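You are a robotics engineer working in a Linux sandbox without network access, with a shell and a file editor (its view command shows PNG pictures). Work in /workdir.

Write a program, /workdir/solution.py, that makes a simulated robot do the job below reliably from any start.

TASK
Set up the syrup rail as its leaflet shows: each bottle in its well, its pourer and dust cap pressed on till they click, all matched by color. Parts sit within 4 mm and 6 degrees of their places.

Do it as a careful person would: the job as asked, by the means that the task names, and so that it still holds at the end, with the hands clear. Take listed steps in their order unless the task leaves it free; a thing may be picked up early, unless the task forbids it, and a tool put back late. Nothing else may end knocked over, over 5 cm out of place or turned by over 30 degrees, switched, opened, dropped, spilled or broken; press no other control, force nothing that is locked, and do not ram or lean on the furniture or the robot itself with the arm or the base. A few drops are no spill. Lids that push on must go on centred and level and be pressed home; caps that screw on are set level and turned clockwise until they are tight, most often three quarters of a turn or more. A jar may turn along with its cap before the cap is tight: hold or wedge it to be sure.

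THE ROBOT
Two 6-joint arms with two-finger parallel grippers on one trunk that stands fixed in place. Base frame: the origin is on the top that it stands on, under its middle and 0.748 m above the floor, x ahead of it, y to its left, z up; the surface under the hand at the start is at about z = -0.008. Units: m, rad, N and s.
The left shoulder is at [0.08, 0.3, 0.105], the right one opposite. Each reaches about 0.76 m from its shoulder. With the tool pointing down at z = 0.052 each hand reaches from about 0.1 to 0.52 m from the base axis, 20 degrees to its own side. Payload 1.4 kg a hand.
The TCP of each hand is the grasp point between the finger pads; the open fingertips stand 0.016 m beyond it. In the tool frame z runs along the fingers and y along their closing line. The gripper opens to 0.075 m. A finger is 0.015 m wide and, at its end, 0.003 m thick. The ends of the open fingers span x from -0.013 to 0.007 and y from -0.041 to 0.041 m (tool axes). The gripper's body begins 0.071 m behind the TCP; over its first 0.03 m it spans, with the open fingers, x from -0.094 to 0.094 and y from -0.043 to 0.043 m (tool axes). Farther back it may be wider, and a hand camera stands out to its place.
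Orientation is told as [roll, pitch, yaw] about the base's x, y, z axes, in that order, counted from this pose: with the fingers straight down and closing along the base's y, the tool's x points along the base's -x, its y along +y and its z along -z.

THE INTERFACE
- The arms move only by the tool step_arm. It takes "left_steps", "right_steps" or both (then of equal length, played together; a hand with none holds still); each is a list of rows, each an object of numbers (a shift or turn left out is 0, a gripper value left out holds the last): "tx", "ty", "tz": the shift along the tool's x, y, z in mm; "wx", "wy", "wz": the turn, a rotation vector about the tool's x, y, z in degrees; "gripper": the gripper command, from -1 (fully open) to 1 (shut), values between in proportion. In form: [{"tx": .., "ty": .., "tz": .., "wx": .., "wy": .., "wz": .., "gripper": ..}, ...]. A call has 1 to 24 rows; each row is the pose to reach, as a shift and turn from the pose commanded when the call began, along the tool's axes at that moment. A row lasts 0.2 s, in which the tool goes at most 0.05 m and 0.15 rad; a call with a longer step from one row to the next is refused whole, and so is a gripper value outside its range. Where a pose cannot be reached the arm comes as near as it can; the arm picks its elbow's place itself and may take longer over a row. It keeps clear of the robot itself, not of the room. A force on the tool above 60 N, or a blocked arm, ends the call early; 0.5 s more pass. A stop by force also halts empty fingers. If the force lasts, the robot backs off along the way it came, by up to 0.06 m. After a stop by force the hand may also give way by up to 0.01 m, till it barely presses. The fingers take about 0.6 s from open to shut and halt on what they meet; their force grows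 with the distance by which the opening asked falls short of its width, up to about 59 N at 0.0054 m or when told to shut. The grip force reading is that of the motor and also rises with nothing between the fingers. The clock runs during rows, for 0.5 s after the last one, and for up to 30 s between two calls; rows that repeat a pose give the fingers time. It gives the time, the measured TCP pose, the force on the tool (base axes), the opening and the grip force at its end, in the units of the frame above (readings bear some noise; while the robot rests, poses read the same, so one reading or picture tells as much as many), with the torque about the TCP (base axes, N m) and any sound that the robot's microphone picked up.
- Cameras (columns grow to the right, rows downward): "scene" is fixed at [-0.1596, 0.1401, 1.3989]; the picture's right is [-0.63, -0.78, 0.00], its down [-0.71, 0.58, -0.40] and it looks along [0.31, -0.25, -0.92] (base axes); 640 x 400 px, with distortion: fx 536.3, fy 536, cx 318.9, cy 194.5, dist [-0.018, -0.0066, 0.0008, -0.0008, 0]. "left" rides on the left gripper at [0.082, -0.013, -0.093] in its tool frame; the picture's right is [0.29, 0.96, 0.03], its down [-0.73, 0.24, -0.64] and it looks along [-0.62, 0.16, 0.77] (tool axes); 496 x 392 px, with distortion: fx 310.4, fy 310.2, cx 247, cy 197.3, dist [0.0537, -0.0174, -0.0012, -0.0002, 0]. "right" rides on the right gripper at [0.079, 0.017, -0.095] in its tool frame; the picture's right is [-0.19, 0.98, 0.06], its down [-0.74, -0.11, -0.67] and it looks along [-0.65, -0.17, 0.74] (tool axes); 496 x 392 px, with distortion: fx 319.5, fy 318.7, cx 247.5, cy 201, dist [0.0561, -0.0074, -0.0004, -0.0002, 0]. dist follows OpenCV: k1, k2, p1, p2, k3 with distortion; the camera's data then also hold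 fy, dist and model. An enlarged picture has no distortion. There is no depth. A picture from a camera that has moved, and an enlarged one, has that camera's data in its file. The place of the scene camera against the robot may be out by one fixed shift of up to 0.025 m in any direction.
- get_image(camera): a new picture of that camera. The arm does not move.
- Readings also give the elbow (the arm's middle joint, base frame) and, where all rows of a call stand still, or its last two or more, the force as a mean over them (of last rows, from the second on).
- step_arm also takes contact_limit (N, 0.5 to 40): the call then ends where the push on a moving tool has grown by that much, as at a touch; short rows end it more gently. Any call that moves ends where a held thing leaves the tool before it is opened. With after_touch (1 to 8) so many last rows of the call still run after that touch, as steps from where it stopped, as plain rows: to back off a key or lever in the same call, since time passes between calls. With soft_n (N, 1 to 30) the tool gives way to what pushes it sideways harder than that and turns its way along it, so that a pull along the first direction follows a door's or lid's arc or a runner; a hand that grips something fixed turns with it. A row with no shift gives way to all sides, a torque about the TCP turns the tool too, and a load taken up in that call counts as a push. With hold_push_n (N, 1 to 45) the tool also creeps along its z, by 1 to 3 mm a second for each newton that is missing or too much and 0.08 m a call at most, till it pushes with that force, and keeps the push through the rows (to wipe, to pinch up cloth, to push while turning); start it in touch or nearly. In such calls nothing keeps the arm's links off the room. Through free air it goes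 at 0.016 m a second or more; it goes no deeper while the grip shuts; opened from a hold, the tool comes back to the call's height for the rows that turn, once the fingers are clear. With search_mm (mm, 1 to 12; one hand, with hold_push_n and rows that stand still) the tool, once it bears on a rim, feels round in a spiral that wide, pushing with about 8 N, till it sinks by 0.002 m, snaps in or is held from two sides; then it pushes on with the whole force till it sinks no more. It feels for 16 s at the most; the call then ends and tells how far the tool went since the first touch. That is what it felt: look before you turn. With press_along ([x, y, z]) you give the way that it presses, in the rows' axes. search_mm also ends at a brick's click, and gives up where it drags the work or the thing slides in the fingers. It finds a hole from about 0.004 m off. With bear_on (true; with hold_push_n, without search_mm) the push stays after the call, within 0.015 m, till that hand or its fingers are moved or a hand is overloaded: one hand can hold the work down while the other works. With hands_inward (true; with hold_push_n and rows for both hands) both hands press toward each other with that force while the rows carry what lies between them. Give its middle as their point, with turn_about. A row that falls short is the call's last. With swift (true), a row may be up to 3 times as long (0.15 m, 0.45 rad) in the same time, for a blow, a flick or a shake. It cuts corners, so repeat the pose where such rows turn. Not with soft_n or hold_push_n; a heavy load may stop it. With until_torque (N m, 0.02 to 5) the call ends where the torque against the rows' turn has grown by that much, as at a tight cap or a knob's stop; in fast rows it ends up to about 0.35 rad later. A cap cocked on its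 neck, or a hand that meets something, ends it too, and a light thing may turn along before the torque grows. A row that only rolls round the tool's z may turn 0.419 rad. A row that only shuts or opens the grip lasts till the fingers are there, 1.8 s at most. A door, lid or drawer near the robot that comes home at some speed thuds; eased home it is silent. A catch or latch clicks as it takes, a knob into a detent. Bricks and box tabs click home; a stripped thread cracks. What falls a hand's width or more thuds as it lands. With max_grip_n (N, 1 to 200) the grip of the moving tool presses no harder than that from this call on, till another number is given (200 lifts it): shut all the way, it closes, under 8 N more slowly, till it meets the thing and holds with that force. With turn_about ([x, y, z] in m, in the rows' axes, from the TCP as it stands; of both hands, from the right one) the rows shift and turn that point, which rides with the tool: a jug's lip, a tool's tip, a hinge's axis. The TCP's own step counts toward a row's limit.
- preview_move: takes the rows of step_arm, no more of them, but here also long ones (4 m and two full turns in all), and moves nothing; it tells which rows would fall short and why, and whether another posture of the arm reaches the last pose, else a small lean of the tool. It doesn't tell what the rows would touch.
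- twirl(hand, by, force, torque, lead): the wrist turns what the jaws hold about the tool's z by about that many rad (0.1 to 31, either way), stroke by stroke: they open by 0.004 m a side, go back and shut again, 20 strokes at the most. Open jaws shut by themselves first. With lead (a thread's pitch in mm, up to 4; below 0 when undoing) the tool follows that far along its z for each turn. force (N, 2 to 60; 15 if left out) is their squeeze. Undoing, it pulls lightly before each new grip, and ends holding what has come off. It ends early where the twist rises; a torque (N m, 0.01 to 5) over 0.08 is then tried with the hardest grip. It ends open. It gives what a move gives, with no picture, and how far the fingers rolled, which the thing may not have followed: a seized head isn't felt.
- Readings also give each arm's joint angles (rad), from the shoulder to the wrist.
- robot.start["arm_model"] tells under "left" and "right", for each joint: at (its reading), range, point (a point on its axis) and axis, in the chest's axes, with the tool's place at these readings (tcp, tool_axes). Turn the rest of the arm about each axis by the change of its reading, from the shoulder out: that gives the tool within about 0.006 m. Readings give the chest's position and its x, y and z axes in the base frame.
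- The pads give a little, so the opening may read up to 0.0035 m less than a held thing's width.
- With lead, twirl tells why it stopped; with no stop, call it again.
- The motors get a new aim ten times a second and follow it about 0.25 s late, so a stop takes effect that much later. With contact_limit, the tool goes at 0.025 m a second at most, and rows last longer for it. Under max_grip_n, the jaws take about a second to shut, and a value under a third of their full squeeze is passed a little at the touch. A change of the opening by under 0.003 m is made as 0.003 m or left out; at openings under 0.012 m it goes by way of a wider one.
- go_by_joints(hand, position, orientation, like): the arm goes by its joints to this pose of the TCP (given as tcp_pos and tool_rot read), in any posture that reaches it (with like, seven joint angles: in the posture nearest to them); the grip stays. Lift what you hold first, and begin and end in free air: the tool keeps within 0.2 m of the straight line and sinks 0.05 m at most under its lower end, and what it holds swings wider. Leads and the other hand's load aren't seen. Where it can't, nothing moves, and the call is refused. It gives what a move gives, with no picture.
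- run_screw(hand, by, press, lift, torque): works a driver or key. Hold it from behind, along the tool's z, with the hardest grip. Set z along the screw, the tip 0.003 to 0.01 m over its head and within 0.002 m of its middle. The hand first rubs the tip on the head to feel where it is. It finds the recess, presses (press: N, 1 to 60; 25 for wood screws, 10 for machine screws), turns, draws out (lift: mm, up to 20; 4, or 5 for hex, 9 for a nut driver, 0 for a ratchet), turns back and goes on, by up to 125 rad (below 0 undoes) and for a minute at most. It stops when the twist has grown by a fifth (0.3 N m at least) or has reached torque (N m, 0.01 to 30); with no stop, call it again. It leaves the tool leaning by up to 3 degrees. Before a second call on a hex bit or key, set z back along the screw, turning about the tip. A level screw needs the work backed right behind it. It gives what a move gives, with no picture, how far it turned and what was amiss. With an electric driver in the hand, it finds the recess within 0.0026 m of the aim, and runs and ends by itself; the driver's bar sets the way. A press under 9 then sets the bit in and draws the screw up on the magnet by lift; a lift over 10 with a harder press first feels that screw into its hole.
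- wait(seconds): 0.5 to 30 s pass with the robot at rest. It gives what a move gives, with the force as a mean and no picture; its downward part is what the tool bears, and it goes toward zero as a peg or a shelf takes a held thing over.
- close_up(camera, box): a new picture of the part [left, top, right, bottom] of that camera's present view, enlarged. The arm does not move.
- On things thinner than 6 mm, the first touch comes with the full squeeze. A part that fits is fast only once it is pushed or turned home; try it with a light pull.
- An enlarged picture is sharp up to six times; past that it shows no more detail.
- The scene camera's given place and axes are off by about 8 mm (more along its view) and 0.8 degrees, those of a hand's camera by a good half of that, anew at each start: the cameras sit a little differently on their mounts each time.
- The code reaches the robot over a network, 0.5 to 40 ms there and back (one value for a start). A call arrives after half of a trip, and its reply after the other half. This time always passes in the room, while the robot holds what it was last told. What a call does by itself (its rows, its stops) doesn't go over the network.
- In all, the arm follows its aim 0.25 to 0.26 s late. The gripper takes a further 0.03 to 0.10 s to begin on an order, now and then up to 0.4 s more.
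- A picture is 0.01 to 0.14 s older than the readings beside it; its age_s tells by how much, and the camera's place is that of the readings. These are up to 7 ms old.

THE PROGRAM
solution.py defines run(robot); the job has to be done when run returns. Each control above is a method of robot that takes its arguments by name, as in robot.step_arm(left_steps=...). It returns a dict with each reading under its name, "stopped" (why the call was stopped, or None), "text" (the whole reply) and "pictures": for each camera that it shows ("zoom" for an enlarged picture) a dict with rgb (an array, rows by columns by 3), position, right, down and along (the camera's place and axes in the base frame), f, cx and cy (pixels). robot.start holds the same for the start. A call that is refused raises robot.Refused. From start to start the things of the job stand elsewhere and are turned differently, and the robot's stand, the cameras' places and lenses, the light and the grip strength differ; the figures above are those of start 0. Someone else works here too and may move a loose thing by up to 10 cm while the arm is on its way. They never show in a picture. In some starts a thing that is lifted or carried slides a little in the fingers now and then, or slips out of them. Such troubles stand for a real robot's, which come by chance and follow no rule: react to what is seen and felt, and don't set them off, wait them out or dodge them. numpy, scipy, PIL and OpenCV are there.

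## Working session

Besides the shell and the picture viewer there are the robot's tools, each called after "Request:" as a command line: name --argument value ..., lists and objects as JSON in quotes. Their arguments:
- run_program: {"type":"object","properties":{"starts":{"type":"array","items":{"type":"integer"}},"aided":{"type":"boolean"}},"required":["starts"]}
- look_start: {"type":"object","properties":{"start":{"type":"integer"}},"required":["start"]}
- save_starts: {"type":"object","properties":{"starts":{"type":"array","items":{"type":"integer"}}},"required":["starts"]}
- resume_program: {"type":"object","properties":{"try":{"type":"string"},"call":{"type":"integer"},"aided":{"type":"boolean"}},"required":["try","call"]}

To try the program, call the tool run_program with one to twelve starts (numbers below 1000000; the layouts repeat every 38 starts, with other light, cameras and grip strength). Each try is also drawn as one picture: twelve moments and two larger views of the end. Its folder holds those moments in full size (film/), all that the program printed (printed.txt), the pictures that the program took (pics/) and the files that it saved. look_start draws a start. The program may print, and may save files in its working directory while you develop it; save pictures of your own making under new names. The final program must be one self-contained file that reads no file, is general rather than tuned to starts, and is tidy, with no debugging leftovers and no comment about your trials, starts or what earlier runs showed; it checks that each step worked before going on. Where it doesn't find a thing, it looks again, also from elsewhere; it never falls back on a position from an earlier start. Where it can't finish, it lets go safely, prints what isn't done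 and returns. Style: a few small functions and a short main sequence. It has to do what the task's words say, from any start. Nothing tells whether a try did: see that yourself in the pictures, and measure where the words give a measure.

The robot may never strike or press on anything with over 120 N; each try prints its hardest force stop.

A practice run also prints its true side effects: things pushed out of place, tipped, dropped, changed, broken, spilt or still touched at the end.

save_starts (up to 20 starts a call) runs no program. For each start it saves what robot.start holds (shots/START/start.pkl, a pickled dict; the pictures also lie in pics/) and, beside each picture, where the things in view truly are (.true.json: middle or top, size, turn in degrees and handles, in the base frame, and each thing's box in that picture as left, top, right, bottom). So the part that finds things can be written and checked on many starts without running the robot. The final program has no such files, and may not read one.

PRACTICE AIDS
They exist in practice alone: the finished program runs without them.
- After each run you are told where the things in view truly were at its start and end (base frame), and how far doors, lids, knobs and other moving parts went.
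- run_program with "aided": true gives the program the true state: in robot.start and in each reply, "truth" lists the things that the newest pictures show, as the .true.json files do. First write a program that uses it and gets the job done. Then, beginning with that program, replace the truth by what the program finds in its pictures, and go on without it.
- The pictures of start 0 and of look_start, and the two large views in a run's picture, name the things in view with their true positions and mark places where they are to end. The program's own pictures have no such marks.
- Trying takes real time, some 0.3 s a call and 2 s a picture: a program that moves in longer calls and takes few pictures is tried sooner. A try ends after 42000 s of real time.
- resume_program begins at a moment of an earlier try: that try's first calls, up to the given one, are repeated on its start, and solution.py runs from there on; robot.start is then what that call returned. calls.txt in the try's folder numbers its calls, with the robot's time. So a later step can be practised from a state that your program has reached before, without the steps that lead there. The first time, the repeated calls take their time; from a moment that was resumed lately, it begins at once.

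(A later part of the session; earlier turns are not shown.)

```bash
cd /workdir && cat src/job.py src/plan.py
```

```text
# ---------------------------------------------------------------- looking closely

def two_views(arm, part, heights, near, skip, around=None):
    """Two postures, some way apart, that show a stretch of a part well; the second is the nearer to `around`."""
    q, ways, share = arm.viewpoints(part.span(*heights), near, 1.8 * near, skip, around)
    sideways = np.linalg.norm(np.cross(unit(ways), part.T[:3, 2]), axis=1)
    merit = 6 * share + 3 * sideways.clip(0, 0.6) + unit(ways)[:, 2].clip(0, 0.8) - strain(q) - np.linalg.norm(ways, axis=1) / near
    second = np.argmax(merit - (0 if around is None else 2 * np.linalg.norm(q - around, axis=1)))
    apart = np.arccos((unit(ways) @ unit(ways[second])).clip(-1, 1))
    return q[[np.argmax(merit - ((apart - 0.7) / 0.3) ** 2 - 0.6 * np.linalg.norm(q - q[second], axis=1)), second]]


def inspect(room, arm, name):
    """Look closely at a loose part and at what lies around it; follow it if it has been moved."""
    for _ in range(3):
        part, close, wide = room.things[name], [], []
        height, _, length = BAND[part.kind]
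        for q in two_views(arm, part, (-0.015 + 0.04 * part.upright, length + 0.015), 0.14 + 0.5 * length, (name,)):
            arm.go(q)
            arm.rest(0.8)
            close.append(arm.look(part.point(length / 2), 0.6 * length + 0.02))
            wide.append(arm.look(margin=0.004).without(room.leaflet))
        found, score = recognise(part.kind, part.colour, part.size, part.point(height), close)
        show("inspect", close, part, found, score)
        if score > 0.1 and np.linalg.norm(found.point(height) - part.point(height)) < 0.025:
            room.put(found)
            refit_neighbours(room, found, wide)
            room.level(found)
            return found
        moved = [other for other in loose_parts(room, wide, part.colour) if other.name == name]
        if not moved:
            break
        room.put(moved[0])
    room.doubted.append(part)
    raise Lost(f"the {name} is not where it was")


def refit_neighbours(room, part, pictures):
    """Note anew where the things stand that are close to a part."""
    middle = part.point(BAND[part.kind][0])
    for thing in list(room.things.values()):
        if thing is part or (thing.kind, thing.colour) in room.placed or min(s.distance(middle) for s in thing.solids()) > 0.1:
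            continue
        if thing.kind == "board":
            found, score = fit(thing, pictures, (0.008, 0.006, 0.004, 0.002, 0.002), (0.01, 0.01, 0.005, 0, 0, 0.03, 0))
        elif thing.kind in BAND and all(in_sight(p, thing.span(0, BAND[thing.kind][2])).mean() > 0.7 for p in pictures):
            found, score = recognise(thing.kind, thing.colour, thing.size, thing.point(BAND[thing.kind][0]), pictures)
        else:
            continue
        if score > 0.15:
            room.put(found)


def as_far(found, before, picture, height):
    """A part found in one picture, which tells its distance badly: that stays nearly as before, unless the part has moved."""
    ray, moved = unit(found.point(height) - picture.T[:3, 3]), found.point(height) - before.point(height)
    doubt = max(0.9 - np.sum(np.cross(moved, ray) ** 2) / 0.006 ** 2, 0)
    return found.at(shifted(found.T, -doubt * (moved @ ray) * ray))


def see_held(arm):
    """Note how the part sits between the fingers: it may have slid there, or swung if that fits clearly better."""
    part = arm.load
    length = BAND[part.kind][2]
    picture = arm.look(part.point(length / 2), 0.55 * length + 0.012)
    guesses = [part.at(arm.T @ twist([0, 0, 0, 0, swing, 0]) @ arm.held.T @ twist([0, 0, slip, 0, 0, 0]))
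               for swing, slip in itertools.product((0, -0.25, 0.25), (0, -0.008, 0.008))]
    matches = [fit(guess, [picture], np.geomspace(0.006, 0.0008, 6), (0.0015, 0.004, 0.008, 0.02, 0.03, 0, 0)) for guess in guesses]
    found, score = max(matches, key=lambda match: match[1] - min(0.8 * np.linalg.norm(match[0].T[:3, 2] - part.T[:3, 2]), 0.15))
    found = as_far(found, part, picture, BAND[part.kind][0])
    show("held", [picture], part, found, score)
    if score < 0.12:
        raise Trouble(f"the {part.name} does not sit well in the fingers")
    arm.held = found.at(arm.mount @ np.linalg.inv(picture.T) @ found.T)


# ---------------------------------------------------------------- taking a part and setting it down

SQUEEZE = {"bottle": 200, "pourer": 200, "cap": 30}


def nudge(arm, T, within=0.0007):
    """Glide to a pose, and again while the readings tell that the tool is a little off; gives how far off it stays."""
    for _ in range(3):
        arm.glide(T)
        off = np.linalg.norm(arm.T[:3, 3] - T[:3, 3])
        if off > 0.002: log("  nudge", within, off * 1000, (arm.q - arm.solve(T)[0]) * 1000, arm.reading, (arm.drag.ravel() * 1000).round())
        if not within < off < 0.008:
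            break
    return off


def see_ahead(room, arm, part):
    """A part as it is seen before the open fingers, unless the rail hides it."""
    length = BAND[part.kind][2]
    picture = arm.look(part.point(length / 2), 0.55 * length + 0.014).without(room.rail_block())
    if in_sight(picture, part.span(0, length)).mean() < 0.3:
        return part
    found, score = locate(part, [picture], 0.008, (0.03, 0.03, 0))
    show("hover", [picture], part, found, score)
    if score < 0.16:
        raise (Lost if (part.kind, part.colour) in room.placed else Trouble)(f"the {part.name} is not under the hand")
    return found


def withdraw(arm, part):
    """Open the fingers a little and draw them off a part."""
    arm.set_grip(arm.width + 2 * PLAY + 0.002)
    arm.glide(back_off(arm.T, STAND_OFF[part.kind]), 0.04, free=False)


def grasp(room, move, part):
    """Close in on a part by sight and grip it."""
    arm, grip, stand_off = move.arm, np.linalg.inv(part.T) @ move.start, STAND_OFF[part.kind]
    arm.set_grip(opening(part, move.hold))
    arm.go(arm.solve(back_off(move.start, stand_off))[0])
    arm.clicked = False
    arm.feel_friction()
    for share in (0.9, 0.55):
        arm.glide(back_off(part.T @ grip, share * stand_off))
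        part = see_ahead(room, arm, part)
    off = nudge(arm, part.T @ grip, 0.0015)
    log("at grip", (np.linalg.inv(arm.T) @ part.T @ grip)[:3, 3] * 1000)
    if off < 0.004:
        arm.set_grip(0, max_grip_n=200 if (part.kind, part.colour) in room.placed else SQUEEZE[part.kind])
    log("width", arm.width * 1000, move.hold.width * part.size * 1000, arm.reply[arm.name + "_finger_force"])
    if abs(arm.width - move.hold.width * part.size) > 0.0042:
        arm.set_grip(opening(part, move.hold))
        arm.glide(back_off(arm.T, stand_off), free=False)
        arm.shunned.append(arm.solve(move.start)[0])
        raise Trouble(f"the fingers missed the {part.name}")
    held = np.linalg.inv(arm.T) @ part.T
    arm.held = room.things.pop(part.name).at(frame(held[:3, 3] * [1, 0, 1], held[:3, 2] * [1, 0, 1], [0, 1, 0]))


def lift(arm):
    """Raise a part that was just gripped: straight up if it stands, else also away from what is near."""
    aside = 0.0 if arm.load.upright else 0.015
    ways = np.r_[[0.04 * UP], 0.04 * UP + aside * TURNS[::4, :3, 0]]
    q, margin = arm.solve(shifted(arm.T, np.r_[0.3 * ways, ways]))
    merit = np.minimum(arm.clearance(q), np.minimum(margin, 0.008)).reshape(2, -1).sum(0)
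    arm.glide(shifted(arm.T, ways[np.argmax(merit + 0.003 * (np.arange(len(ways)) == 0))]), free=False)
    see_held(arm)


def let_go(room, arm):
    part, arm.held = arm.load, None
    room.put(part)
    withdraw(arm, part)


def set_down(room, arm, T):
    """Lower the held part to a pose of the tool and on until it rests, and let go."""
    arm.go(arm.solve(shifted(T, 0.035 * UP))[0])
    arm.feel_friction()
    for height in np.arange(0.004, -0.02, -0.005):
        arm.glide(shifted(T, height * UP), free=False)
        if arm.T[2, 3] - T[2, 3] - height > 0.0035:
            break
    log("set down", height, (arm.T[2, 3] - T[2, 3]) * 1000)
    let_go(room, arm)


def bringing(arm, goal, like):
    """The tool's pose, turned as nearly as can be like another, that has the held part at a goal."""
    return frame(goal.T[:3, 3], goal.T[:3, 2], like[:3, :3] @ arm.held.T[:3, 0]) @ np.linalg.inv(arm.held.T)


def put_aside(room, arm, taken):
    """After a trouble, set the held part down on bare table, or else where it was taken; note if it has fallen."""
    for _ in range(4):
        try:
            arm.rest(1.0)
            if not arm.held or arm.width < 0.003:
                break
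            arm.glide(shifted(arm.T, 0.01 * UP), free=False)
            places = [(*placing(arm, laid, False), tight) for laid, tight in resting_places(room, arm.held, [arm], 16)]
            set_down(room, arm, min(places + [(4.0, taken, 0.0)], key=lambda place: place[0] + place[2])[1])
        except Trouble as trouble:
            log("ASIDE", trouble)
    if arm.held:
        arm.held, room.surveyed = None, False


# ---------------------------------------------------------------- seating a part

BELOW = {"pourer": "bottle", "cap": "pourer"}
# Shifts in mm, away from the camera and across its view, at which an opening is felt for.
# A cap gets only the small ones, since it could pass beside the spout.
TRIES = [(0, 0), (2.5, 0), (-2.5, 0), (0, 2), (0, -2), (5, 0), (-5, 0), (3, -2.5), (-3, 2.5), (3, 2.5), (-3, -2.5), (7.5, 0), (-7.5, 0)]


def see_rail(room, arm, seat, around):
    """Look from two sides at what is to take the held part, and note where the rail is now."""
    rail, pictures = room.things["rail"], []
    below = room.seat(BELOW[seat.kind], seat.colour) if seat.kind in BELOW else rail
    heights = {"bottle": (0.03, 0.045), "pourer": (-0.055, 0.03), "cap": (-0.035, 0.035)}[seat.kind]
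    for q in two_views(arm, seat, heights, 0.19, ("rail", f"{seat.colour} bottle", below.name), around):
        arm.go(q)
        arm.rest(0.8)
        pictures.append(arm.look(seat.point(np.mean(heights)), 0.08).without(arm.load))
    others = [thing for thing in (room.seat(*part) for part in room.placed) if thing.colour != seat.colour]
    found, score = locate(below, pictures, 0.014, (0, 0, 0.03), others)
    show("rail", pictures, below, found, score)
    if score < 0.14:
        raise Lost("the rail is not where it was")
    (room.put if below is rail else room.follow)(found)


def see_below(room, arm, reach):
    """The part that is to take the held one, as it is seen past that, and how well it fits."""
    below = room.seat(BELOW[arm.held.kind], arm.held.colour)
    picture = arm.look(room.seat(arm.held.kind, arm.held.colour).point(0.005), 0.045).without(arm.load)
    found, score = locate(below, [picture], reach)
    found = as_far(found, below, picture, BAND[below.kind][2])
    show("aim" if reach < 0.01 else "spout", [picture], below, found, score)
    return found, score


def aim(room, arm, like):
    """The tool's pose that has the held part home, from a look at it and at the part that is to take it."""
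    see_held(arm)
    if arm.held.kind in BELOW:
        found, score = see_below(room, arm, 0.006)
        if score < 0.1:
            raise Lost(f"the {found.name} is not under the {arm.held.kind}")
        room.follow(found)
    return bringing(arm, room.seat(arm.held.kind, arm.held.colour), like)


def push(arm, q, forces):
    """Bear on the held part with a force (base axes) for each row, by aiming the soft joints beyond their posture."""
    give = jacobian(arm.name, q, (chain(arm.name, q)[0] @ arm.held.T)[:3, 3]) / STIFFNESS
    arm.play(np.tile(q, (len(forces), 1)), arm.drag.mean(0) + forces @ give)


def press(arm, forces, sway):
    """Push the held part straight down, harder by steps and with a sideways sway, until it clicks."""
    q, before = arm.q, 0.0
    with contextlib.suppress(Trouble):
        for force in itertools.takewhile(lambda _: not arm.clicked, forces):
            rise = np.linspace(-before * UP, -force * UP, 2 + int((force - before) / 3))
            push(arm, q, np.r_[rise, sway * TURNS[:35:7, :3, 0] - force * UP, rise[-1:]])
            log("  pressed", force, arm.reply[arm.name + "_force"], (arm.T[:3, 3] - chain(arm.name, q)[0][:3, 3]) * 1000)
            before = force
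        push(arm, arm.q, np.linspace(-before * UP, -0.5 * UP, 7))


def shove(arm, forces):
    """Brief pushes, which may be harder than the arm can keep up, until the held part clicks."""
    q = arm.q
    for force in itertools.takewhile(lambda _: not arm.clicked, forces):
        with contextlib.suppress(Trouble):
            push(arm, q, -force * np.outer([0.1, 0.2, 0.45, 0.75, 1, 1, 0.7, 0.35, 0.1, 0.05, 0.01], UP))
        log("  pressed", force + 100)


def press_home(room, arm, by_all_means):
    """Press the held part on until it clicks, and let go; a bottle just stands in its well."""
    part, limit = (arm.held.kind, arm.held.colour), firmest(arm, arm.T)
    room.placed.add(part), room.entered.add(part)
    try:
        if part[0] in BELOW:
            press(arm, np.r_[np.arange(9, limit - 1, 4), limit], 1.5)
            shove(arm, np.arange(limit + 4, min(1.9 * limit, HARDEST + 4), 4) if by_all_means else [])
        log("  after", gap(arm))
        let_go(room, arm)
    finally:
        room.put(room.seat(*part))
        if arm.clicked or part[0] not in BELOW:
            room.done.add(part)


def beside_spout(room, arm):
    """Whether a cap went down beside the spout: on it, it stays in line with the pourer when drawn to either side."""
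    q, across, offsets = arm.q, arm.T[:3, 1], []
    for side in (-1, 1):
        push(arm, q, np.outer([1, 2, 2, 2], side * across))
        pourer, score = see_below(room, arm, 0.012)
        cap, eye = arm.load.point(0), (arm.T @ arm.mount)[:3, 3]
        offsets.append((score > 0.1) * abs((pourer.point(0.03) - cap) @ unit(np.cross(cap - eye, UP))))
        log("  beside", offsets[-1] * 1000, (arm.T[:3, 3] - chain(arm.name, q)[0][:3, 3]) @ across * 1000, gap(arm))
    push(arm, q, np.tile(-2.0 * UP, (3, 1)))
    return max(offsets) > 0.0025


def enter(room, arm, home, depth):
    """Lower the held part into its opening, trying round about where it lands on the rim; tells whether it went in."""
    toward = frame(UP, UP, home[:3, 2] - home[:3, 0])[:3, :2] / 1000
    for offset in TRIES[:5 if arm.held.kind == "cap" else None]:
        nudge(arm, shifted(home, toward @ offset + (depth + 0.005) * UP))
        log("  above", np.array(offset), (arm.T[:3, 3] - home[:3, 3] - depth * UP) * 1000, gap(arm))
        arm.glide(shifted(home, toward @ offset + (depth - 0.016) * UP), free=False)
        log("  down", (arm.T[:3, 3] - home[:3, 3] - depth * UP) * 1000, gap(arm))
        if arm.T[2, 3] - home[2, 3] > depth - 0.007:
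            press(arm, [3.0], 2.5)
            log("  swayed", (arm.T[:3, 3] - home[:3, 3] - depth * UP) * 1000, gap(arm))
        if arm.T[2, 3] - home[2, 3] < depth - 0.007:
            arm.glide(shifted(arm.T, (home[2, 3] - arm.T[2, 3] - 0.004) * UP), free=False)
            press(arm, [4.0], 1.5)
            log("  lowered", (arm.T[:3, 3] - home[:3, 3]) * 1000, gap(arm))
            down = -0.0075 < arm.T[2, 3] - home[2, 3] < 0.009
            if arm.clicked or down and not (arm.held.kind == "cap" and beside_spout(room, arm)):
                return True
        arm.glide(shifted(arm.T, (home[2, 3] - arm.T[2, 3] + depth + 0.008) * UP), free=False)
    return False


def seat_part(room, arm):
    """Bring the held part over its seat, put it in and press it home."""
    part = arm.held.kind, arm.held.colour
    depth = (MOUTH[part[0]] - SEAT[part[0]]) * arm.held.size
    cost, like = placing(arm, room.seat(*part), True)
    if cost > 15:
        raise Trouble(f"the {arm.held.name} is held askew")
    over = lambda: arm.solve(shifted(bringing(arm, room.seat(*part), like), (depth + 0.016) * UP))[0]
    for _ in range(2):
        see_rail(room, arm, room.seat(*part), over())
        arm.go(over())
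        arm.feel_friction()
        arm.glide(shifted(aim(room, arm, like), (depth + 0.007) * UP))
        if enter(room, arm, aim(room, arm, like), depth):
            break
    else:
        arm.shunned.append(arm.solve(like)[0])
        raise Trouble(f"the {arm.held.name} does not go in")
    press_home(room, arm, by_all_means=False)


# ---------------------------------------------------------------- the job

def press_again(room, part):
    """Grip a part that is in its seat but has not clicked from farther above, and press it harder."""
    move = choose(room, plan_press, part)
    grasp(room, move, part)
    press_home(room, move.arm, by_all_means=True)
    move.arm.shunned.append(move.arm.solve(move.start)[0])


def advance(room, part):
    """Make the next move of a loose part."""
    arm = plan(room, part).arm
    room.work_with(arm)
    part = inspect(room, arm, part.name)
    move = choose(room, plan, part)
    grasp(room, move, part)
    taken = move.arm.T
    try:
        lift(move.arm)
        if move.goal:
            set_down(room, move.arm, bringing(move.arm, move.goal, move.end))
        else:
            seat_part(room, move.arm)
    except Trouble:
        put_aside(room, move.arm, taken)
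        raise


def install(room, kind):
    """Seat all four parts of a kind, each time trying the one that has given the least trouble."""
    troubles, shunned = {colour: 0.0 for colour in COLOURS if kind not in BELOW or (BELOW[kind], colour) in room.placed}, {}
    while troubles:
        colour = min(troubles, key=lambda c: int(troubles[c]))
        name = f"{colour} {kind}"
        for arm in room.arms.values():
            arm.shunned = shunned.setdefault((arm, colour), [])
        try:
            room.reset_commands()
            if not room.surveyed or name not in room.things:
                survey(room)
            if name not in room.things:
                raise Trouble(f"the {name} was not found")
            (press_again if (kind, colour) in room.placed else advance)(room, room.things[name])
            troubles[colour] += 0.3
        except Trouble as trouble:
            log("TROUBLE", trouble)
            room.surveyed &= not isinstance(trouble, Lost)
            troubles[colour] += 1
        if (kind, colour) in room.done or troubles[colour] > 8:
            del troubles[colour]


def run(robot):
    room = DEBUG["room"] = Room(robot)
    try:
        raise_arms(room)
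        learn_arms(room)
        for kind in BAND:
            install(room, kind)
        room.work_with(None)
    except Trouble as trouble:
        print("Not finished:", trouble)
    for kind, colour in itertools.product(BAND, COLOURS):
        if (kind, colour) not in room.done:
            print(f"Not finished: the {colour} {kind} is not home.")
    finish(room)


# ---------------------------------------------------------------- choosing grips

# Where the pads take a part: height on it, its width there, depth of its axis behind the fingertips, how bad that is,
# whether it will do for seating the part, the room beside each open finger, and the angle by which closing turns the part.
PLAY = 0.006
Hold = namedtuple("Hold", "height width depth cost seats play slant", defaults=(True, PLAY, 0.0))
HOLDS = {"bottle": [Hold(0.076, 0.048, 0.017, 0.0), Hold(0.084, 0.048, 0.010, 0.6), Hold(0.060, 0.048, 0.014, 0.4),
                    Hold(0.125, 0.025, 0.008, 2.0), Hold(0.025, 0.048, 0.012, 2.0, False)],
         "pourer": [Hold(0.0285, 0.028, 0.009, 0.0), Hold(0.0270, 0.028, 0.005, 1.2), Hold(0.035, 0.028, 0.009, 1.0),
                    Hold(0.054, 0.0066, 0.005, 1.0, False), Hold(0.008, 0.017, 0.004, 1.0, False)],
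         "cap": [Hold(0.018, 0.0144, 0.0055, 0.0), Hold(0.018, 0.0144, 0.004, 1.0), Hold(0.018, 0.0144, 0.0045, 1.5, True, 0.003),
                 Hold(0.008, 0.0144, 0.004, 1.5, False)]}
SLANTED = {kind: [hold._replace(cost=hold.cost + 4, seats=False, slant=slant) for hold in holds for slant in (-0.5, 0.5)
                  if hold.width < 0.026 and hold.play == PLAY] for kind, holds in HOLDS.items()}
STAND_OFF = {"bottle": 0.06, "pourer": 0.045, "cap": 0.035}
# A ring of the board is as wide as the collar of the pourer in it, so the fingertips keep above this height.
ABOVE_RING = 0.0218
# Angles between the fingers and the part's way down; above 0 the hand's camera is on the part's lower side.
TILTS = np.radians(np.arange(-130, 141, 5))
TURNS = twist(np.outer(np.radians(np.arange(0, 360, 10)), [0, 0, 0, 0, 0, 1]))
HARDEST = 52.0
Move = namedtuple("Move", "cost arm hold start end goal")


def opening(part, hold):
    return (hold.width * part.size + 0.012 * abs(hold.slant)) / np.cos(hold.slant) + 2 * hold.play


def back_off(T, by):
    return shifted(T, -by * T[..., :3, 2])


def grips(part, hold):
    """The part's pose in the tool's frame for each tilt, and whether it then stays clear of the palm and the camera."""
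    down = np.c_[np.sin(TILTS), 0 * TILTS, np.cos(TILTS)]
    pad = np.array([0.001, 0, 0.016]) - hold.depth * np.array([0.38, 0, 0.92])
    poses = flat(0, 0, 0, hold.slant) @ frame(pad + hold.height * part.size * down, -down, [0, 1, 0])
    balls = hand_balls(opening(part, hold), frame([0.08, 0, -0.094], [-0.64, 0, 0.76]))
    return poses, np.array([min((s.distance(balls[:, :3]) - balls[:, 3]).min() for s in part.at(T).solids()) > 0.004 for T in poses])


def reach(arm, part, held, fits, width, lift):
    """For each pose in the hand, the cost and the tool's pose of the best way to close in on a part and to lift it."""
    T = frame(part.T[:3, 3], part.T[:3, 2], [0.01, 0, 1]) @ TURNS @ np.linalg.inv(held)[:, None]
    back = -STAND_OFF[part.kind] * T[..., :3, 2]
    q, margin = arm.solve(shifted(T, np.stack([0 * back, 0.4 * back, back, 0 * back + lift * UP])))
    margin = margin.min(0)
    good = fits[:, None] & (margin > (0.0 if arm.held else 0.04)) & (np.ptp(q, axis=0).max(-1) < 0.7) & (np.abs(T[..., 2, 1]) < 0.55)
    gaps = np.full(q.shape[:3], -1.0)
    if good.any():
        gaps[:, good] = [arm.clearance(one[good], width, skip=(part.name,)) for one in q]
    cost = (((0.007 - gaps.min(0)) / 0.003).clip(0) ** 2 + ((0.02 - gaps[2:].min(0)) / 0.012).clip(0) ** 2 - 15 * gaps.min(0).clip(0, 0.02)
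            + ((0.2 - margin) / 0.12).clip(0) ** 2 + strain(q).max(0) + (T[..., 2, 1] / 0.3) ** 2 + 0.3)
    cost[gaps.min(0) < -0.005] = np.inf
    return cost.min(1), T[np.arange(len(held)), cost.argmin(1)]


def headroom(part, seated):
    """How far above its place a part is carried."""
    return (MOUTH[part.kind] - SEAT[part.kind]) * part.size + 0.018 if seated else 0.04


def options(room, part, holds, seated=False):
    """`reach` for each hold and arm, the nearer arm first; at the seat, the tilt has to suit aiming and pressing."""
    suits = ((TILTS - 0.25) / 1.2) ** 2 if part.kind == "bottle" else np.where(TILTS > 0.3, np.abs((TILTS - 0.75) / 0.55) ** 3, np.inf)
    found = {}
    for arm, hold in itertools.product(sorted(room.arms.values(), key=lambda arm: -SIDE[arm.name] * part.T[1, 3]), holds):
        held, fits = grips(part, hold)
        if part.kind == "pourer" and part.upright and not seated:
            tips = carry(np.linalg.inv(held), np.array([[x, 0, FINGER[0, 0]] for x in FINGER[0, 1:3]]))
            fits &= tips[..., 2].min(1) > ABOVE_RING * part.size
        cost, T = reach(arm, part, held, fits & (hold.seats or not seated), opening(part, hold), headroom(part, seated))
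        found[arm, hold] = cost + (suits if seated else 0), T
    return found


def best_move(starts, ends, goal):
    """The cheapest grip that suits both ends of a move."""
    ends = {(arm, *hold[:3]): end for (arm, hold), end in ends.items()}
    moves = []
    for (arm, hold), (cost, T) in starts.items():
        end_cost, end = ends[(arm, *hold[:3])]
        total = hold.cost + cost + end_cost
        i = total.argmin()
        moves.append(Move(total[i], arm, hold, T[i], end[i], goal))
    return min(moves, key=lambda move: move.cost)


def resting_places(room, part, arms, count):
    """The part set down on bare table, in places that these arms reach with ease, with its foot toward the last of them."""
    length = BAND[part.kind][2] * part.size
    spots, bare = GROUND[::5, ::5].reshape(-1, 3) + (room.table + 0.02) * UP, room.bare[::5, ::5].ravel()
    solids = room.fixtures() + [s for name, t in room.things.items() if name != part.name for s in t.solids()]
    space = np.min([bare] + [solid.distance(spots) for solid in solids], 0) - length / 2
    hemmed = sum(((0.15 - np.min([solid.distance(spots + 0.06 * UP) for solid in group], 0)) / 0.05).clip(0)
                 for group in ([room.leaflet], [solid for solid in solids if solid is not room.leaflet and solid.middle[2] > room.table + 0.04])) ** 2
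    ways = [np.array([0.06, 0.3 * SIDE[arm.name]]) - spots[:, :2] for arm in arms]
    cost = sum(((np.linalg.norm(way, axis=1) - 0.31) / 0.1) ** 2 for way in ways) + ((0.04 - space) / 0.015).clip(0) ** 2 + hemmed
    cost += ((0.15 - spots[:, 0]) / 0.04).clip(0) ** 2 + (room.worktop.distance(spots) / 0.03).clip(0) ** 2
    for n in range(count):
        i = np.argmin(cost + RANDOM.uniform(0, 1, len(cost)))
        cost += np.linalg.norm(spots - spots[i], axis=1) < 0.04
        yaw = np.arctan2(-ways[-1][i, 1], -ways[-1][i, 0]) + RANDOM.uniform(-1.5, 1.5)
        axis = UP if part.kind == "bottle" and n % 2 else np.array([np.cos(yaw), np.sin(yaw), 0])
        laid = part.at(frame(spots[i] - axis * length / 2, axis))
        tight = ((0.03 - space[i] - 0.3 * length * axis[2]) / 0.012).clip(0) ** 2
        yield laid.at(shifted(laid.T, (room.table - laid.lowest()[2]) * UP)), tight + 0.3 * hemmed[i]


def plan(room, part):
    """The next move of a part: to its seat, or else to a place where it can be taken better."""
    holds = HOLDS[part.kind]
    cheapest = lambda side: min(((cost.min() + hold.cost, arm) for (arm, hold), (cost, _) in side.items()), key=lambda pair: pair[0])
    starts, ends = options(room, part, holds), options(room, room.seat(part.kind, part.colour), holds, seated=True)
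    if cheapest(starts)[0] > 5 and not part.upright:
        starts.update(options(room, part, SLANTED[part.kind]))
    least, arms = zip(cheapest(starts), cheapest(ends))
    best = best_move(starts, ends, None)
    for n, (laid, tight) in enumerate(resting_places(room, part, arms, 30)):
        if best.cost <= sum(least) + 3.5 + 0.01 * n ** 2 - 1.5 * (best.goal is not None):
            break
        stop = options(room, laid, holds)
        first = best_move(starts, stop, laid)
        first = first._replace(cost=first.cost + min(best_move(stop, ends, None).cost, least[1] + 12) + tight + 1)
        best = min(best, first, key=lambda move: move.cost)
    return best


def firmest(arm, T):
    """The hardest push down from a pose, before the motors' aims lie too far ahead of the tool or in the arm itself."""
    q, forces = arm.solve(T)[0], np.arange(12.0, HARDEST + 1)
    aims = q - np.outer(forces, jacobian(arm.name, q)[2] / STIFFNESS)
    steps = np.linalg.inv(T) @ chain(arm.name, aims)[0]
    aims -= arm.zero_error
    good = (np.linalg.norm(steps[:, :3, 3], axis=1) < 0.195) & (Rot.from_matrix(steps[:, :3, :3]).magnitude() < 0.64)
    good &= ((aims > Q_LOW) & (aims < Q_HIGH)).all(1) & (arm.own_clearance(aims, hand_balls(0.03, arm.mount)[:-3]) > 0)
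    return forces[np.argmin(np.r_[good[1:], False])]


def plan_press(room, part):
    """The grip that can press hardest on a part which stands in its seat."""
    moves = [Move(cost + hold.cost + (HARDEST - firmest(arm, T)) / 3, arm, hold, T, T, None)
             for arm in room.arms.values() for hold in HOLDS[part.kind] if hold.seats
             for cost, T in zip(*reach(arm, part, *grips(part, hold), opening(part, hold), 0.0)) if cost < np.inf]
    return min(moves, key=lambda move: move.cost, default=Move(np.inf, *[None] * 5))


def choose(room, planner, part):
    """The best move that the robot agrees to."""
    for _ in range(8):
        move = planner(room, part)
        if move.cost == np.inf:
            break
        room.work_with(move.arm)
        if all(move.arm.allows(back_off(T, by)) for T in (move.start, move.end) for by in (0, STAND_OFF[part.kind])):
            log_move(move, part)
            return move
        log("not allowed", move.arm.shunned[-1])
    raise Trouble(f"the {part.name} cannot be reached")


def placing(arm, goal, seated):
    """The cost and the tool's pose of the best way to have the held part at a goal."""
    cost, T = reach(arm, goal, arm.held.T[None], np.array([True]), arm.width + 2 * PLAY + 0.002, headroom(goal, seated))
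    return cost[0], T[0]
```

```bash
cd /workdir && cat src/room.py src/debug.py
```

```text
# ---------------------------------------------------------------- the room as far as it is known

LEAFLET_LEAN = 0.54
# Height above the rail's foot of each part's lower end when it is home, and of the opening that it enters.
SEAT = {"bottle": 0.012, "pourer": 0.1283, "cap": 0.1693}
MOUTH = {"bottle": 0.045, "pourer": 0.147, "cap": 0.195}


class Room:
    """The arms, and where the things stand. Until it has been looked over, all that lies low counts as filled."""

    def __init__(self, robot):
        self.table, self.surveyed, self.bare, self.worktop = 0.0, False, None, None
        self.leaflet = Hull([[x, y, z] for y in (-0.55, 0.55) for x, z in ((0.39, 0), (0.54, 0.26), (0.95, 0.26), (0.95, 0))])
        self.things, self.heaps, self.doubted, self.order = {}, [], [], None
        # Parts, as (kind, colour), that were let go in their seats, that are taken to be there now, and that are home.
        self.entered, self.placed, self.done = set(), set(), set()
        self.arms = {name: Arm(robot, name, self) for name in SIDE}

    def fixtures(self):
        """The robot's post and feet, the leaflet and the cloth."""
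        feet = [Solid(np.eye(4), [0.06, y, 0], [0.04, 0.1, 0.022]) for y in (-0.3, 0.3)] + [Solid(np.eye(4), [0, 0, 0], [0.055, 0.04])]
        return feet + [rod(np.zeros(3), np.array([-0.1, 0, 0.6]), 0.06), self.leaflet] + self.heaps

    def solids(self, arm, skip=(), planning=False):
        """All that an arm must keep clear of; in planning, the other arm counts as parked."""
        solids = [Solid(np.eye(4), [0, 0, self.table - 1.003], [3, 3, 1])] + self.fixtures()
        if not self.surveyed and "unknown" not in skip:
            solids.append(Solid(np.eye(4), [0.6, 0, 0], [0.52, 1.5, 0.15 if len(self.done) <= len(COLOURS) else 0.2]))
        solids += [solid for other in self.arms.values() if other is not arm for solid in other.solids(PARK if planning else other.q)]
        return solids + [solid for name, thing in self.things.items() if name not in skip for solid in thing.solids()]

    def rail_block(self):
        return Hull([self.things["rail"].point(z, x, y) for x in (-0.15, 0.15) for y in (-0.046, 0.046) for z in (-0.01, 0.045)])

    def seat(self, kind, colour):
        """A part as it is to stand in the rail."""
        rail = self.things["rail"]
        return Body(kind, colour, pose(rail.T[:3, :3], rail.point(SEAT[kind], WELLS[self.order.index(colour)][0] / 1000)), rail.size)

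    def put(self, thing):
        """Note where a thing is; what stands in the rail goes with it."""
        self.things[thing.name] = thing
        if thing.kind == "rail":
            for kind, colour in self.placed:
                self.put(self.seat(kind, colour))

    def follow(self, part):
        """Shift the rail to where a part that stands in it was just seen."""
        rail = self.things["rail"]
        self.put(rail.at(shifted(rail.T, part.T[:3, 3] - self.seat(part.kind, part.colour).T[:3, 3])))

    def reset_commands(self):
        """A stop of either arm changes the commanded pose of both."""
        for arm in self.arms.values():
            arm.reset_command()

    def work_with(self, arm):
        """Have any other arm out of the way."""
        for other in self.arms.values():
            if other is not arm:
                other.park()

    def level(self, thing):
        """Take the table's height from a thing that was just seen resting on it or on the board."""
        foot = thing.T[:3, 3] if thing.kind == "rail" else thing.lowest()
        board = self.things.get("board")
        on_board = board and (np.abs(carry(np.linalg.inv(board.T), foot[None])[0, :2]) < np.array([0.12, 0.1]) * board.size).all()
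        table = foot[2] - (0.008 * board.size if on_board else 0)
        if abs(table - self.things["rail"].T[2, 3]) < 0.018:
            self.table = table
            if board:
                board.T[2, 3] = table - 0.002


def tour(arm, postures):
    """Pictures from all postures that can be reached, nearest first."""
    pictures, postures = [], list(postures)
    while postures:
        try:
            arm.go(postures.pop(int(np.argmin([np.abs(q - arm.q).max() for q in postures]))))
        except Trouble:
            continue
        arm.rest(0.8)
        pictures.append(arm.look(margin=0.005))
    arm.park()
    return pictures


def raise_arms(room):
    for arm in room.arms.values():
        arm.play(arm.paced(np.linspace(arm.q, arm.q - [0, 0.35, 0, 0, 0, 0], 20), 0.15), 0.0)
    room.work_with(None)


def leaflet_views(arm, sheet, count):
    """Pictures of the leaflet from postures that differ as much as they can."""
    q, ways, _ = map(np.concatenate, zip(*(arm.viewpoints(sheet[None, :3, 3], 0.22, 0.55) for _ in range(3))))
    q = q[np.argsort(-unit(ways) @ sheet[:3, 2])[:max(count, (unit(ways) @ sheet[:3, 2] > 0.6).sum())]]
    chosen = [0]
    while len(chosen) < count:
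        chosen.append(np.argmax(np.linalg.norm((q[:, None] - q[chosen]) * [1, 1, 1, 1, 1, 0.5], axis=-1).min(1)))
    return tour(arm, q[chosen])


def learn_arms(room):
    """Find the leaflet, calibrate both arms on its print, and note the space that it takes."""
    sheet_at = lambda y: frame([0.54, y, 0.12], [-np.cos(LEAFLET_LEAN), 0, np.sin(LEAFLET_LEAN)], [0, -1, 0])
    pictures = [p for arm in room.arms.values() for p in leaflet_views(arm, sheet_at(0.12 * SIDE[arm.name]), 3)]
    for count in (13, 8, 8):
        features = [print_features(p, sheet_at(0.15 * SIDE[p.hand])) for p in pictures]
        places = np.concatenate([[[0, 0, 0.1]]] + [f[2] for f in features if f])
        sheet = sheet_at(np.median(places[(places[:, 2] > 0.04) & (places[:, 2] < 0.26), 1]))
        log("leaflet y", sheet[1, 3])
        pictures += [p for arm in room.arms.values() for p in leaflet_views(arm, sheet, count)]
        try:
            printed = calibrate(pictures, sheet, room.arms)
        except Trouble:
            continue
        normal = np.linalg.svd(printed - printed.mean(0), full_matrices=False)[2][2]
        stand = frame(printed.mean(0), UP, normal * np.sign(normal[0]))
        low, high = np.percentile(carry(np.linalg.inv(stand), printed), [0.2, 99.8], axis=0)
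        foot, top, lean = -stand[2, 3] - 0.01, high[2] + 0.018, np.tan(np.arcsin(abs(normal[2])))
        outline = ((foot * lean, foot), (top * lean, top), (top * lean + 0.035, foot))
        room.leaflet = Hull(carry(stand, np.array([[x, y, z] for y in (low[1] - 0.016, high[1] + 0.016) for x, z in outline])))
        return
    raise Trouble("the arms could not be calibrated on the leaflet")


def sweep(room):
    """Pictures that show each place within reach a few times."""
    room.work_with(None)
    pictures = []
    cells = GROUND[::20, ::20].reshape(-1, 3) + (room.table + 0.02) * UP
    for arm in room.arms.values():
        arm.set_grip(0.075)
        reach = np.linalg.norm(cells - [0.06, 0.3 * SIDE[arm.name], 0], axis=1)
        own = cells[(cells[:, 1] * SIDE[arm.name] > -0.1) & (cells[:, 0] > -0.02) & (reach > 0.09) & (reach < 0.6)]
        q = np.concatenate([arm.viewpoints(cell[None], 0.3, 0.45)[0][:40] for cell in RANDOM.permutation(own)[:12]])
        eyes = (chain(arm.name, q)[0] @ arm.mount)[:, None, :3, 3]
        shown = arm.sees(q, own) & arm.sees(q, own + 0.06 * UP) & np.array([~room.leaflet.hides(eye[0], own) for eye in eyes])
        shown &= (np.linalg.norm(eyes - own, axis=-1) < 0.55) & (unit(eyes - own)[..., 2] > 0.55)
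        need, chosen = np.ones(len(own)), []
        for _ in range(10):
            chosen.append(np.argmax(shown @ need))
            need[shown[chosen[-1]]] *= 0.35
            shown[np.linalg.norm(eyes[:, 0] - eyes[chosen[-1], 0], axis=1) < 0.04] = False
        pictures += tour(arm, q[chosen])
    return [picture.without(room.leaflet) for picture in pictures]


def flank_views(room):
    """Pictures of both flanks of the rail, as square as the cameras can get."""
    rail, pictures = room.things["rail"], []
    for arm in room.arms.values():
        postures = []
        for side in (-1, 1):
            points = np.array([rail.point(0.03, x / 1000, 0.045 * side) for x, _ in WELLS])
            q, ways, share = arm.viewpoints(points, 0.25, 0.45, skip=("unknown", "rail"))
            postures.append(q[np.argmax(share * np.minimum(unit(ways) @ rail.T[:3, 1] * side, 0.6))])
        pictures += tour(arm, postures)
    return pictures


def loose_parts(room, pictures, colour):
    """The parts of one colour that the pictures show outside the rail."""
    rail = room.things["rail"]
    pictures = [picture.without(room.rail_block()) for picture in pictures]
    placed, parts = [room.seat(kind, colour) for kind in BAND if (kind, colour) in room.placed], []
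    for kinds in (["bottle"], ["pourer", "cap"]):
        kinds = [kind for kind in kinds if (kind, colour) not in room.placed]
        doubted = [part for part in room.doubted if part.colour == colour and part.kind in kinds]
        parts += find_parts(pictures, kinds, colour, room.table, rail.size, placed + parts + doubted)
    return parts


def find_rail(room, pictures):
    """Note the rail and the order of its colours; later on it is known by the bottles that stand in it, too."""
    known = room.things.get("rail")
    rail, score = find_row("rail", pictures, room.table, known.size if known else 1.0)
    log("rail", score, rail and (rail.T[:3, 3], rail.size))
    bottles = [bottle for kind, colour in room.placed if kind == "bottle"
               for bottle in find_parts(pictures, [kind], colour, room.table, known.size) if bottle.upright]
    if len(bottles) < 2 and score < 0.3 - 0.1 * len(bottles):
        raise Trouble("the rail was not found")
    if not known:
        room.put(rail)
        room.table = rail.T[2, 3]
        room.order = read_labels(rail, pictures) or read_labels(rail, pictures + flank_views(room))
        if not room.order:
            del room.things["rail"]
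            raise Trouble("the rail's labels could not be read")
    elif bottles:
        x = np.array([WELLS[room.order.index(bottle.colour)][0] for bottle in bottles]) * known.size / 1000
        feet = np.array([bottle.point(0.064) for bottle in bottles]) * [1, 1, 0] + known.T[2, 3] * UP
        along = unit((x - x.mean()) @ feet if len(x) > 1 else rail.T[:3, 0] * x[0] * ((feet[0] - rail.T[:3, 3]) @ rail.T[:3, 0]))
        room.put(known.at(frame(feet.mean(0) - x.mean() * along, UP, along)))
    else:
        room.put(known.at(frame(rail.T[:3, 3], UP, rail.T[:3, 0] * (rail.T[:3, 0] @ known.T[:3, 0]))))


def survey(room):
    """Look the table over, again if anything is missing, and note the rail, the board, the loose parts and the cloth."""
    room.surveyed, room.placed, pictures = False, set(room.done), []
    for sweeps_left in (2, 1, 0):
        pictures += sweep(room)
        DEBUG["sweep"] = pictures
        try:
            find_rail(room, pictures)
        except Trouble:
            if sweeps_left:
                continue
            raise
        parts = [part for colour in COLOURS for part in loose_parts(room, pictures, colour)]
        log("found", *[f"{p.colour[0]}{p.kind[0]}{p.score:.2f}" for p in parts])
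        room.doubted = []
        loose = {(part.kind, part.colour) for part in parts}
        if len(loose | room.entered) == len(BAND) * len(COLOURS):
            break
    room.placed = room.entered - loose
    rail = room.things["rail"]
    board, score = find_row("board", pictures, rail.T[2, 3], rail.size)
    room.things, room.table = {}, rail.T[2, 3]
    for thing in [rail] + [board] * int(score > 0.2) + parts:
        room.put(thing)
    room.heaps = find_heaps(pictures, room.table, [t for t in room.things.values() if t.colour == "green"])
    room.bare, room.surveyed = clutter(pictures, room.table), True
    spots = [thing.T[:2, 3] for thing in room.things.values()] + [(0.06, -0.3), (0.06, 0.3)]
    room.worktop = room.worktop or Hull([[x, y, z] for x, y in spots for z in (-1, 1)])


import pickle, time
np.set_printoptions(precision=3, suppress=True, linewidth=200)
DEBUG = {"shots": []}
def log(*a):
    r = DEBUG.get("room")
    t = max(x.reply["time_s"] for x in r.arms.values()) if r else 0
    print("%5.0f" % t, *[round(float(x), 3) if isinstance(x, (float, np.floating)) else x for x in a], flush=True)
def plain(x):
    if isinstance(x, (Picture, Body, Hull, Solid, Room, Arm)):
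        return {"@": type(x).__name__, **{k: plain(v) for k, v in x.__dict__.items() if k not in ("robot", "room")}}
    if isinstance(x, dict): return {k: plain(v) for k, v in x.items()}
    if isinstance(x, (list, tuple)): return [plain(v) for v in x]
    return x
def revive(x):
    if isinstance(x, dict) and "@" in x:
        o = globals()[x["@"]].__new__(globals()[x["@"]]); o.__dict__.update({k: revive(v) for k, v in x.items() if k != "@"})
        if x["@"] == "Room":
            for a in o.arms.values(): a.room = o
        return o
    if isinstance(x, dict): return {k: revive(v) for k, v in x.items()}
    if isinstance(x, list): return [revive(v) for v in x]
    return x
def keep(name, x): pickle.dump(plain(x), open(name + ".pkl", "wb"))
def fetch(path): return revive(pickle.load(open(path, "rb")))
TRUTH = {}
NAMES = {'mint': 'green', 'grenadine': 'red', 'honey': 'yellow', 'curacao': 'blue'}
def short(n):
    w = n.split()
    return {"syrup rail": "rail", "pourer board": "board"}.get(n) or NAMES.get(w[0], w[0]) + " " + w[-1]
class Spy:
    def __init__(s, robot): s.r = robot; s.n = 0
    def __getattr__(s, k):
        f = getattr(s.r, k)
        if not callable(f) or isinstance(f, type): return f
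        def call(**a):
            r = f(**a); s.n += 1
            for t in r.get("truth") or []: TRUTH[short(t["name"])] = t
            for line in r["text"].splitlines():
                if k in ("step_arm", "wait", "go_by_joints") and not line.startswith(("left_", "right_", "time_s", "chest", "left joints allow", "right joints allow", "head pan", "stops so far")): log("   TEXT", line[:250])
            return r
        return call
_init = Room.__init__
def _spy_init(self, robot): DEBUG["spy"] = Spy(robot); _init(self, DEBUG["spy"])
Room.__init__ = _spy_init
def middle_of(b): return b.point(BAND[b.kind][2] / 2 if b.kind in BAND else 0.0225)
def show(tag, pictures, before, found, score):
    if "spy" not in DEBUG: return
    n = DEBUG["spy"].n; t = TRUTH.get(found.name)
    log(f"[{n}]", tag, found.name, "%.2f" % score, "moved", ((middle_of(found) - middle_of(before)) * 1000).round(1), "%.1f°" % np.degrees(np.arccos(min(1, before.T[:3, 2] @ found.T[:3, 2]))),
        *(("err", ((middle_of(found) - t["centre"]) * 1000).round(1)) if t else ()))
    keep(f"s{n:04d}_{tag}", dict(pictures=pictures, before=before, found=found, score=score, truth=dict(TRUTH)))
def gap(arm):
    if not TRUTH: return ""
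    arm.robot.get_image(camera=arm.name)
    h = arm.held; room = DEBUG["room"]; t = TRUTH[h.name]
    if h.kind == "bottle":
        r = TRUTH["rail"]; a = np.radians(r["yaw"])
        at = np.array(r["centre"]) + h.size * (np.array([np.cos(a), np.sin(a), 0]) * WELLS[COLOURS.index(h.colour)][0] / 1000 - 0.0225 * UP)
    else:
        k = BELOW[h.kind]; at = TRUTH[f"{h.colour} {k}"]["centre"] - (SEAT[k] + BAND[k][2] / 2) * h.size * UP
    d = (t["centre"] - at - (SEAT[h.kind] + BAND[h.kind][2] / 2) * h.size * UP) * 1000
    return f"true(fwd,left,up) {(d @ frame(UP, UP, arm.T[:3, 2] - arm.T[:3, 0])[:3, :3]).round(1)} tilt {t['tilt']}"
def log_move(move, part):
    G = np.linalg.inv(move.start) @ part.T; n = DEBUG["spy"].n
    log(f"[{n}] MOVE", part.name, move.arm.name, "cost %.1f" % move.cost, "tilt %.0f" % np.degrees(np.arctan2(-G[0, 2], -G[2, 2])), move.hold[:3:2], "up" if part.T[2, 2] > .8 else "lying", "-> " + (str(move.goal.T[:3, 3]) if move.goal else "seat"))
    keep(f"room{n:04d}", DEBUG["room"])
    if DEBUG.get("sweep"): keep(f"sweep{n:04d}", DEBUG.pop("sweep"))
def finish(room):
    if DEBUG.get("sweep"): keep("sweep9999", DEBUG.pop("sweep")); keep("room9999", room)
    log("END done", len(room.done), "calls", DEBUG["spy"].n, "cpu", time.process_time()); print(" " * 3000)
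def attach(robot, path):
    room = DEBUG["room"] = fetch(path); DEBUG["spy"] = Spy(robot); room.done = {tuple(d) for d in room.done}
    for a in room.arms.values():
        a.robot = DEBUG["spy"]; a.clicked = False; a.note(robot.wait(seconds=0.5)); a.reset_command()
    return room
```

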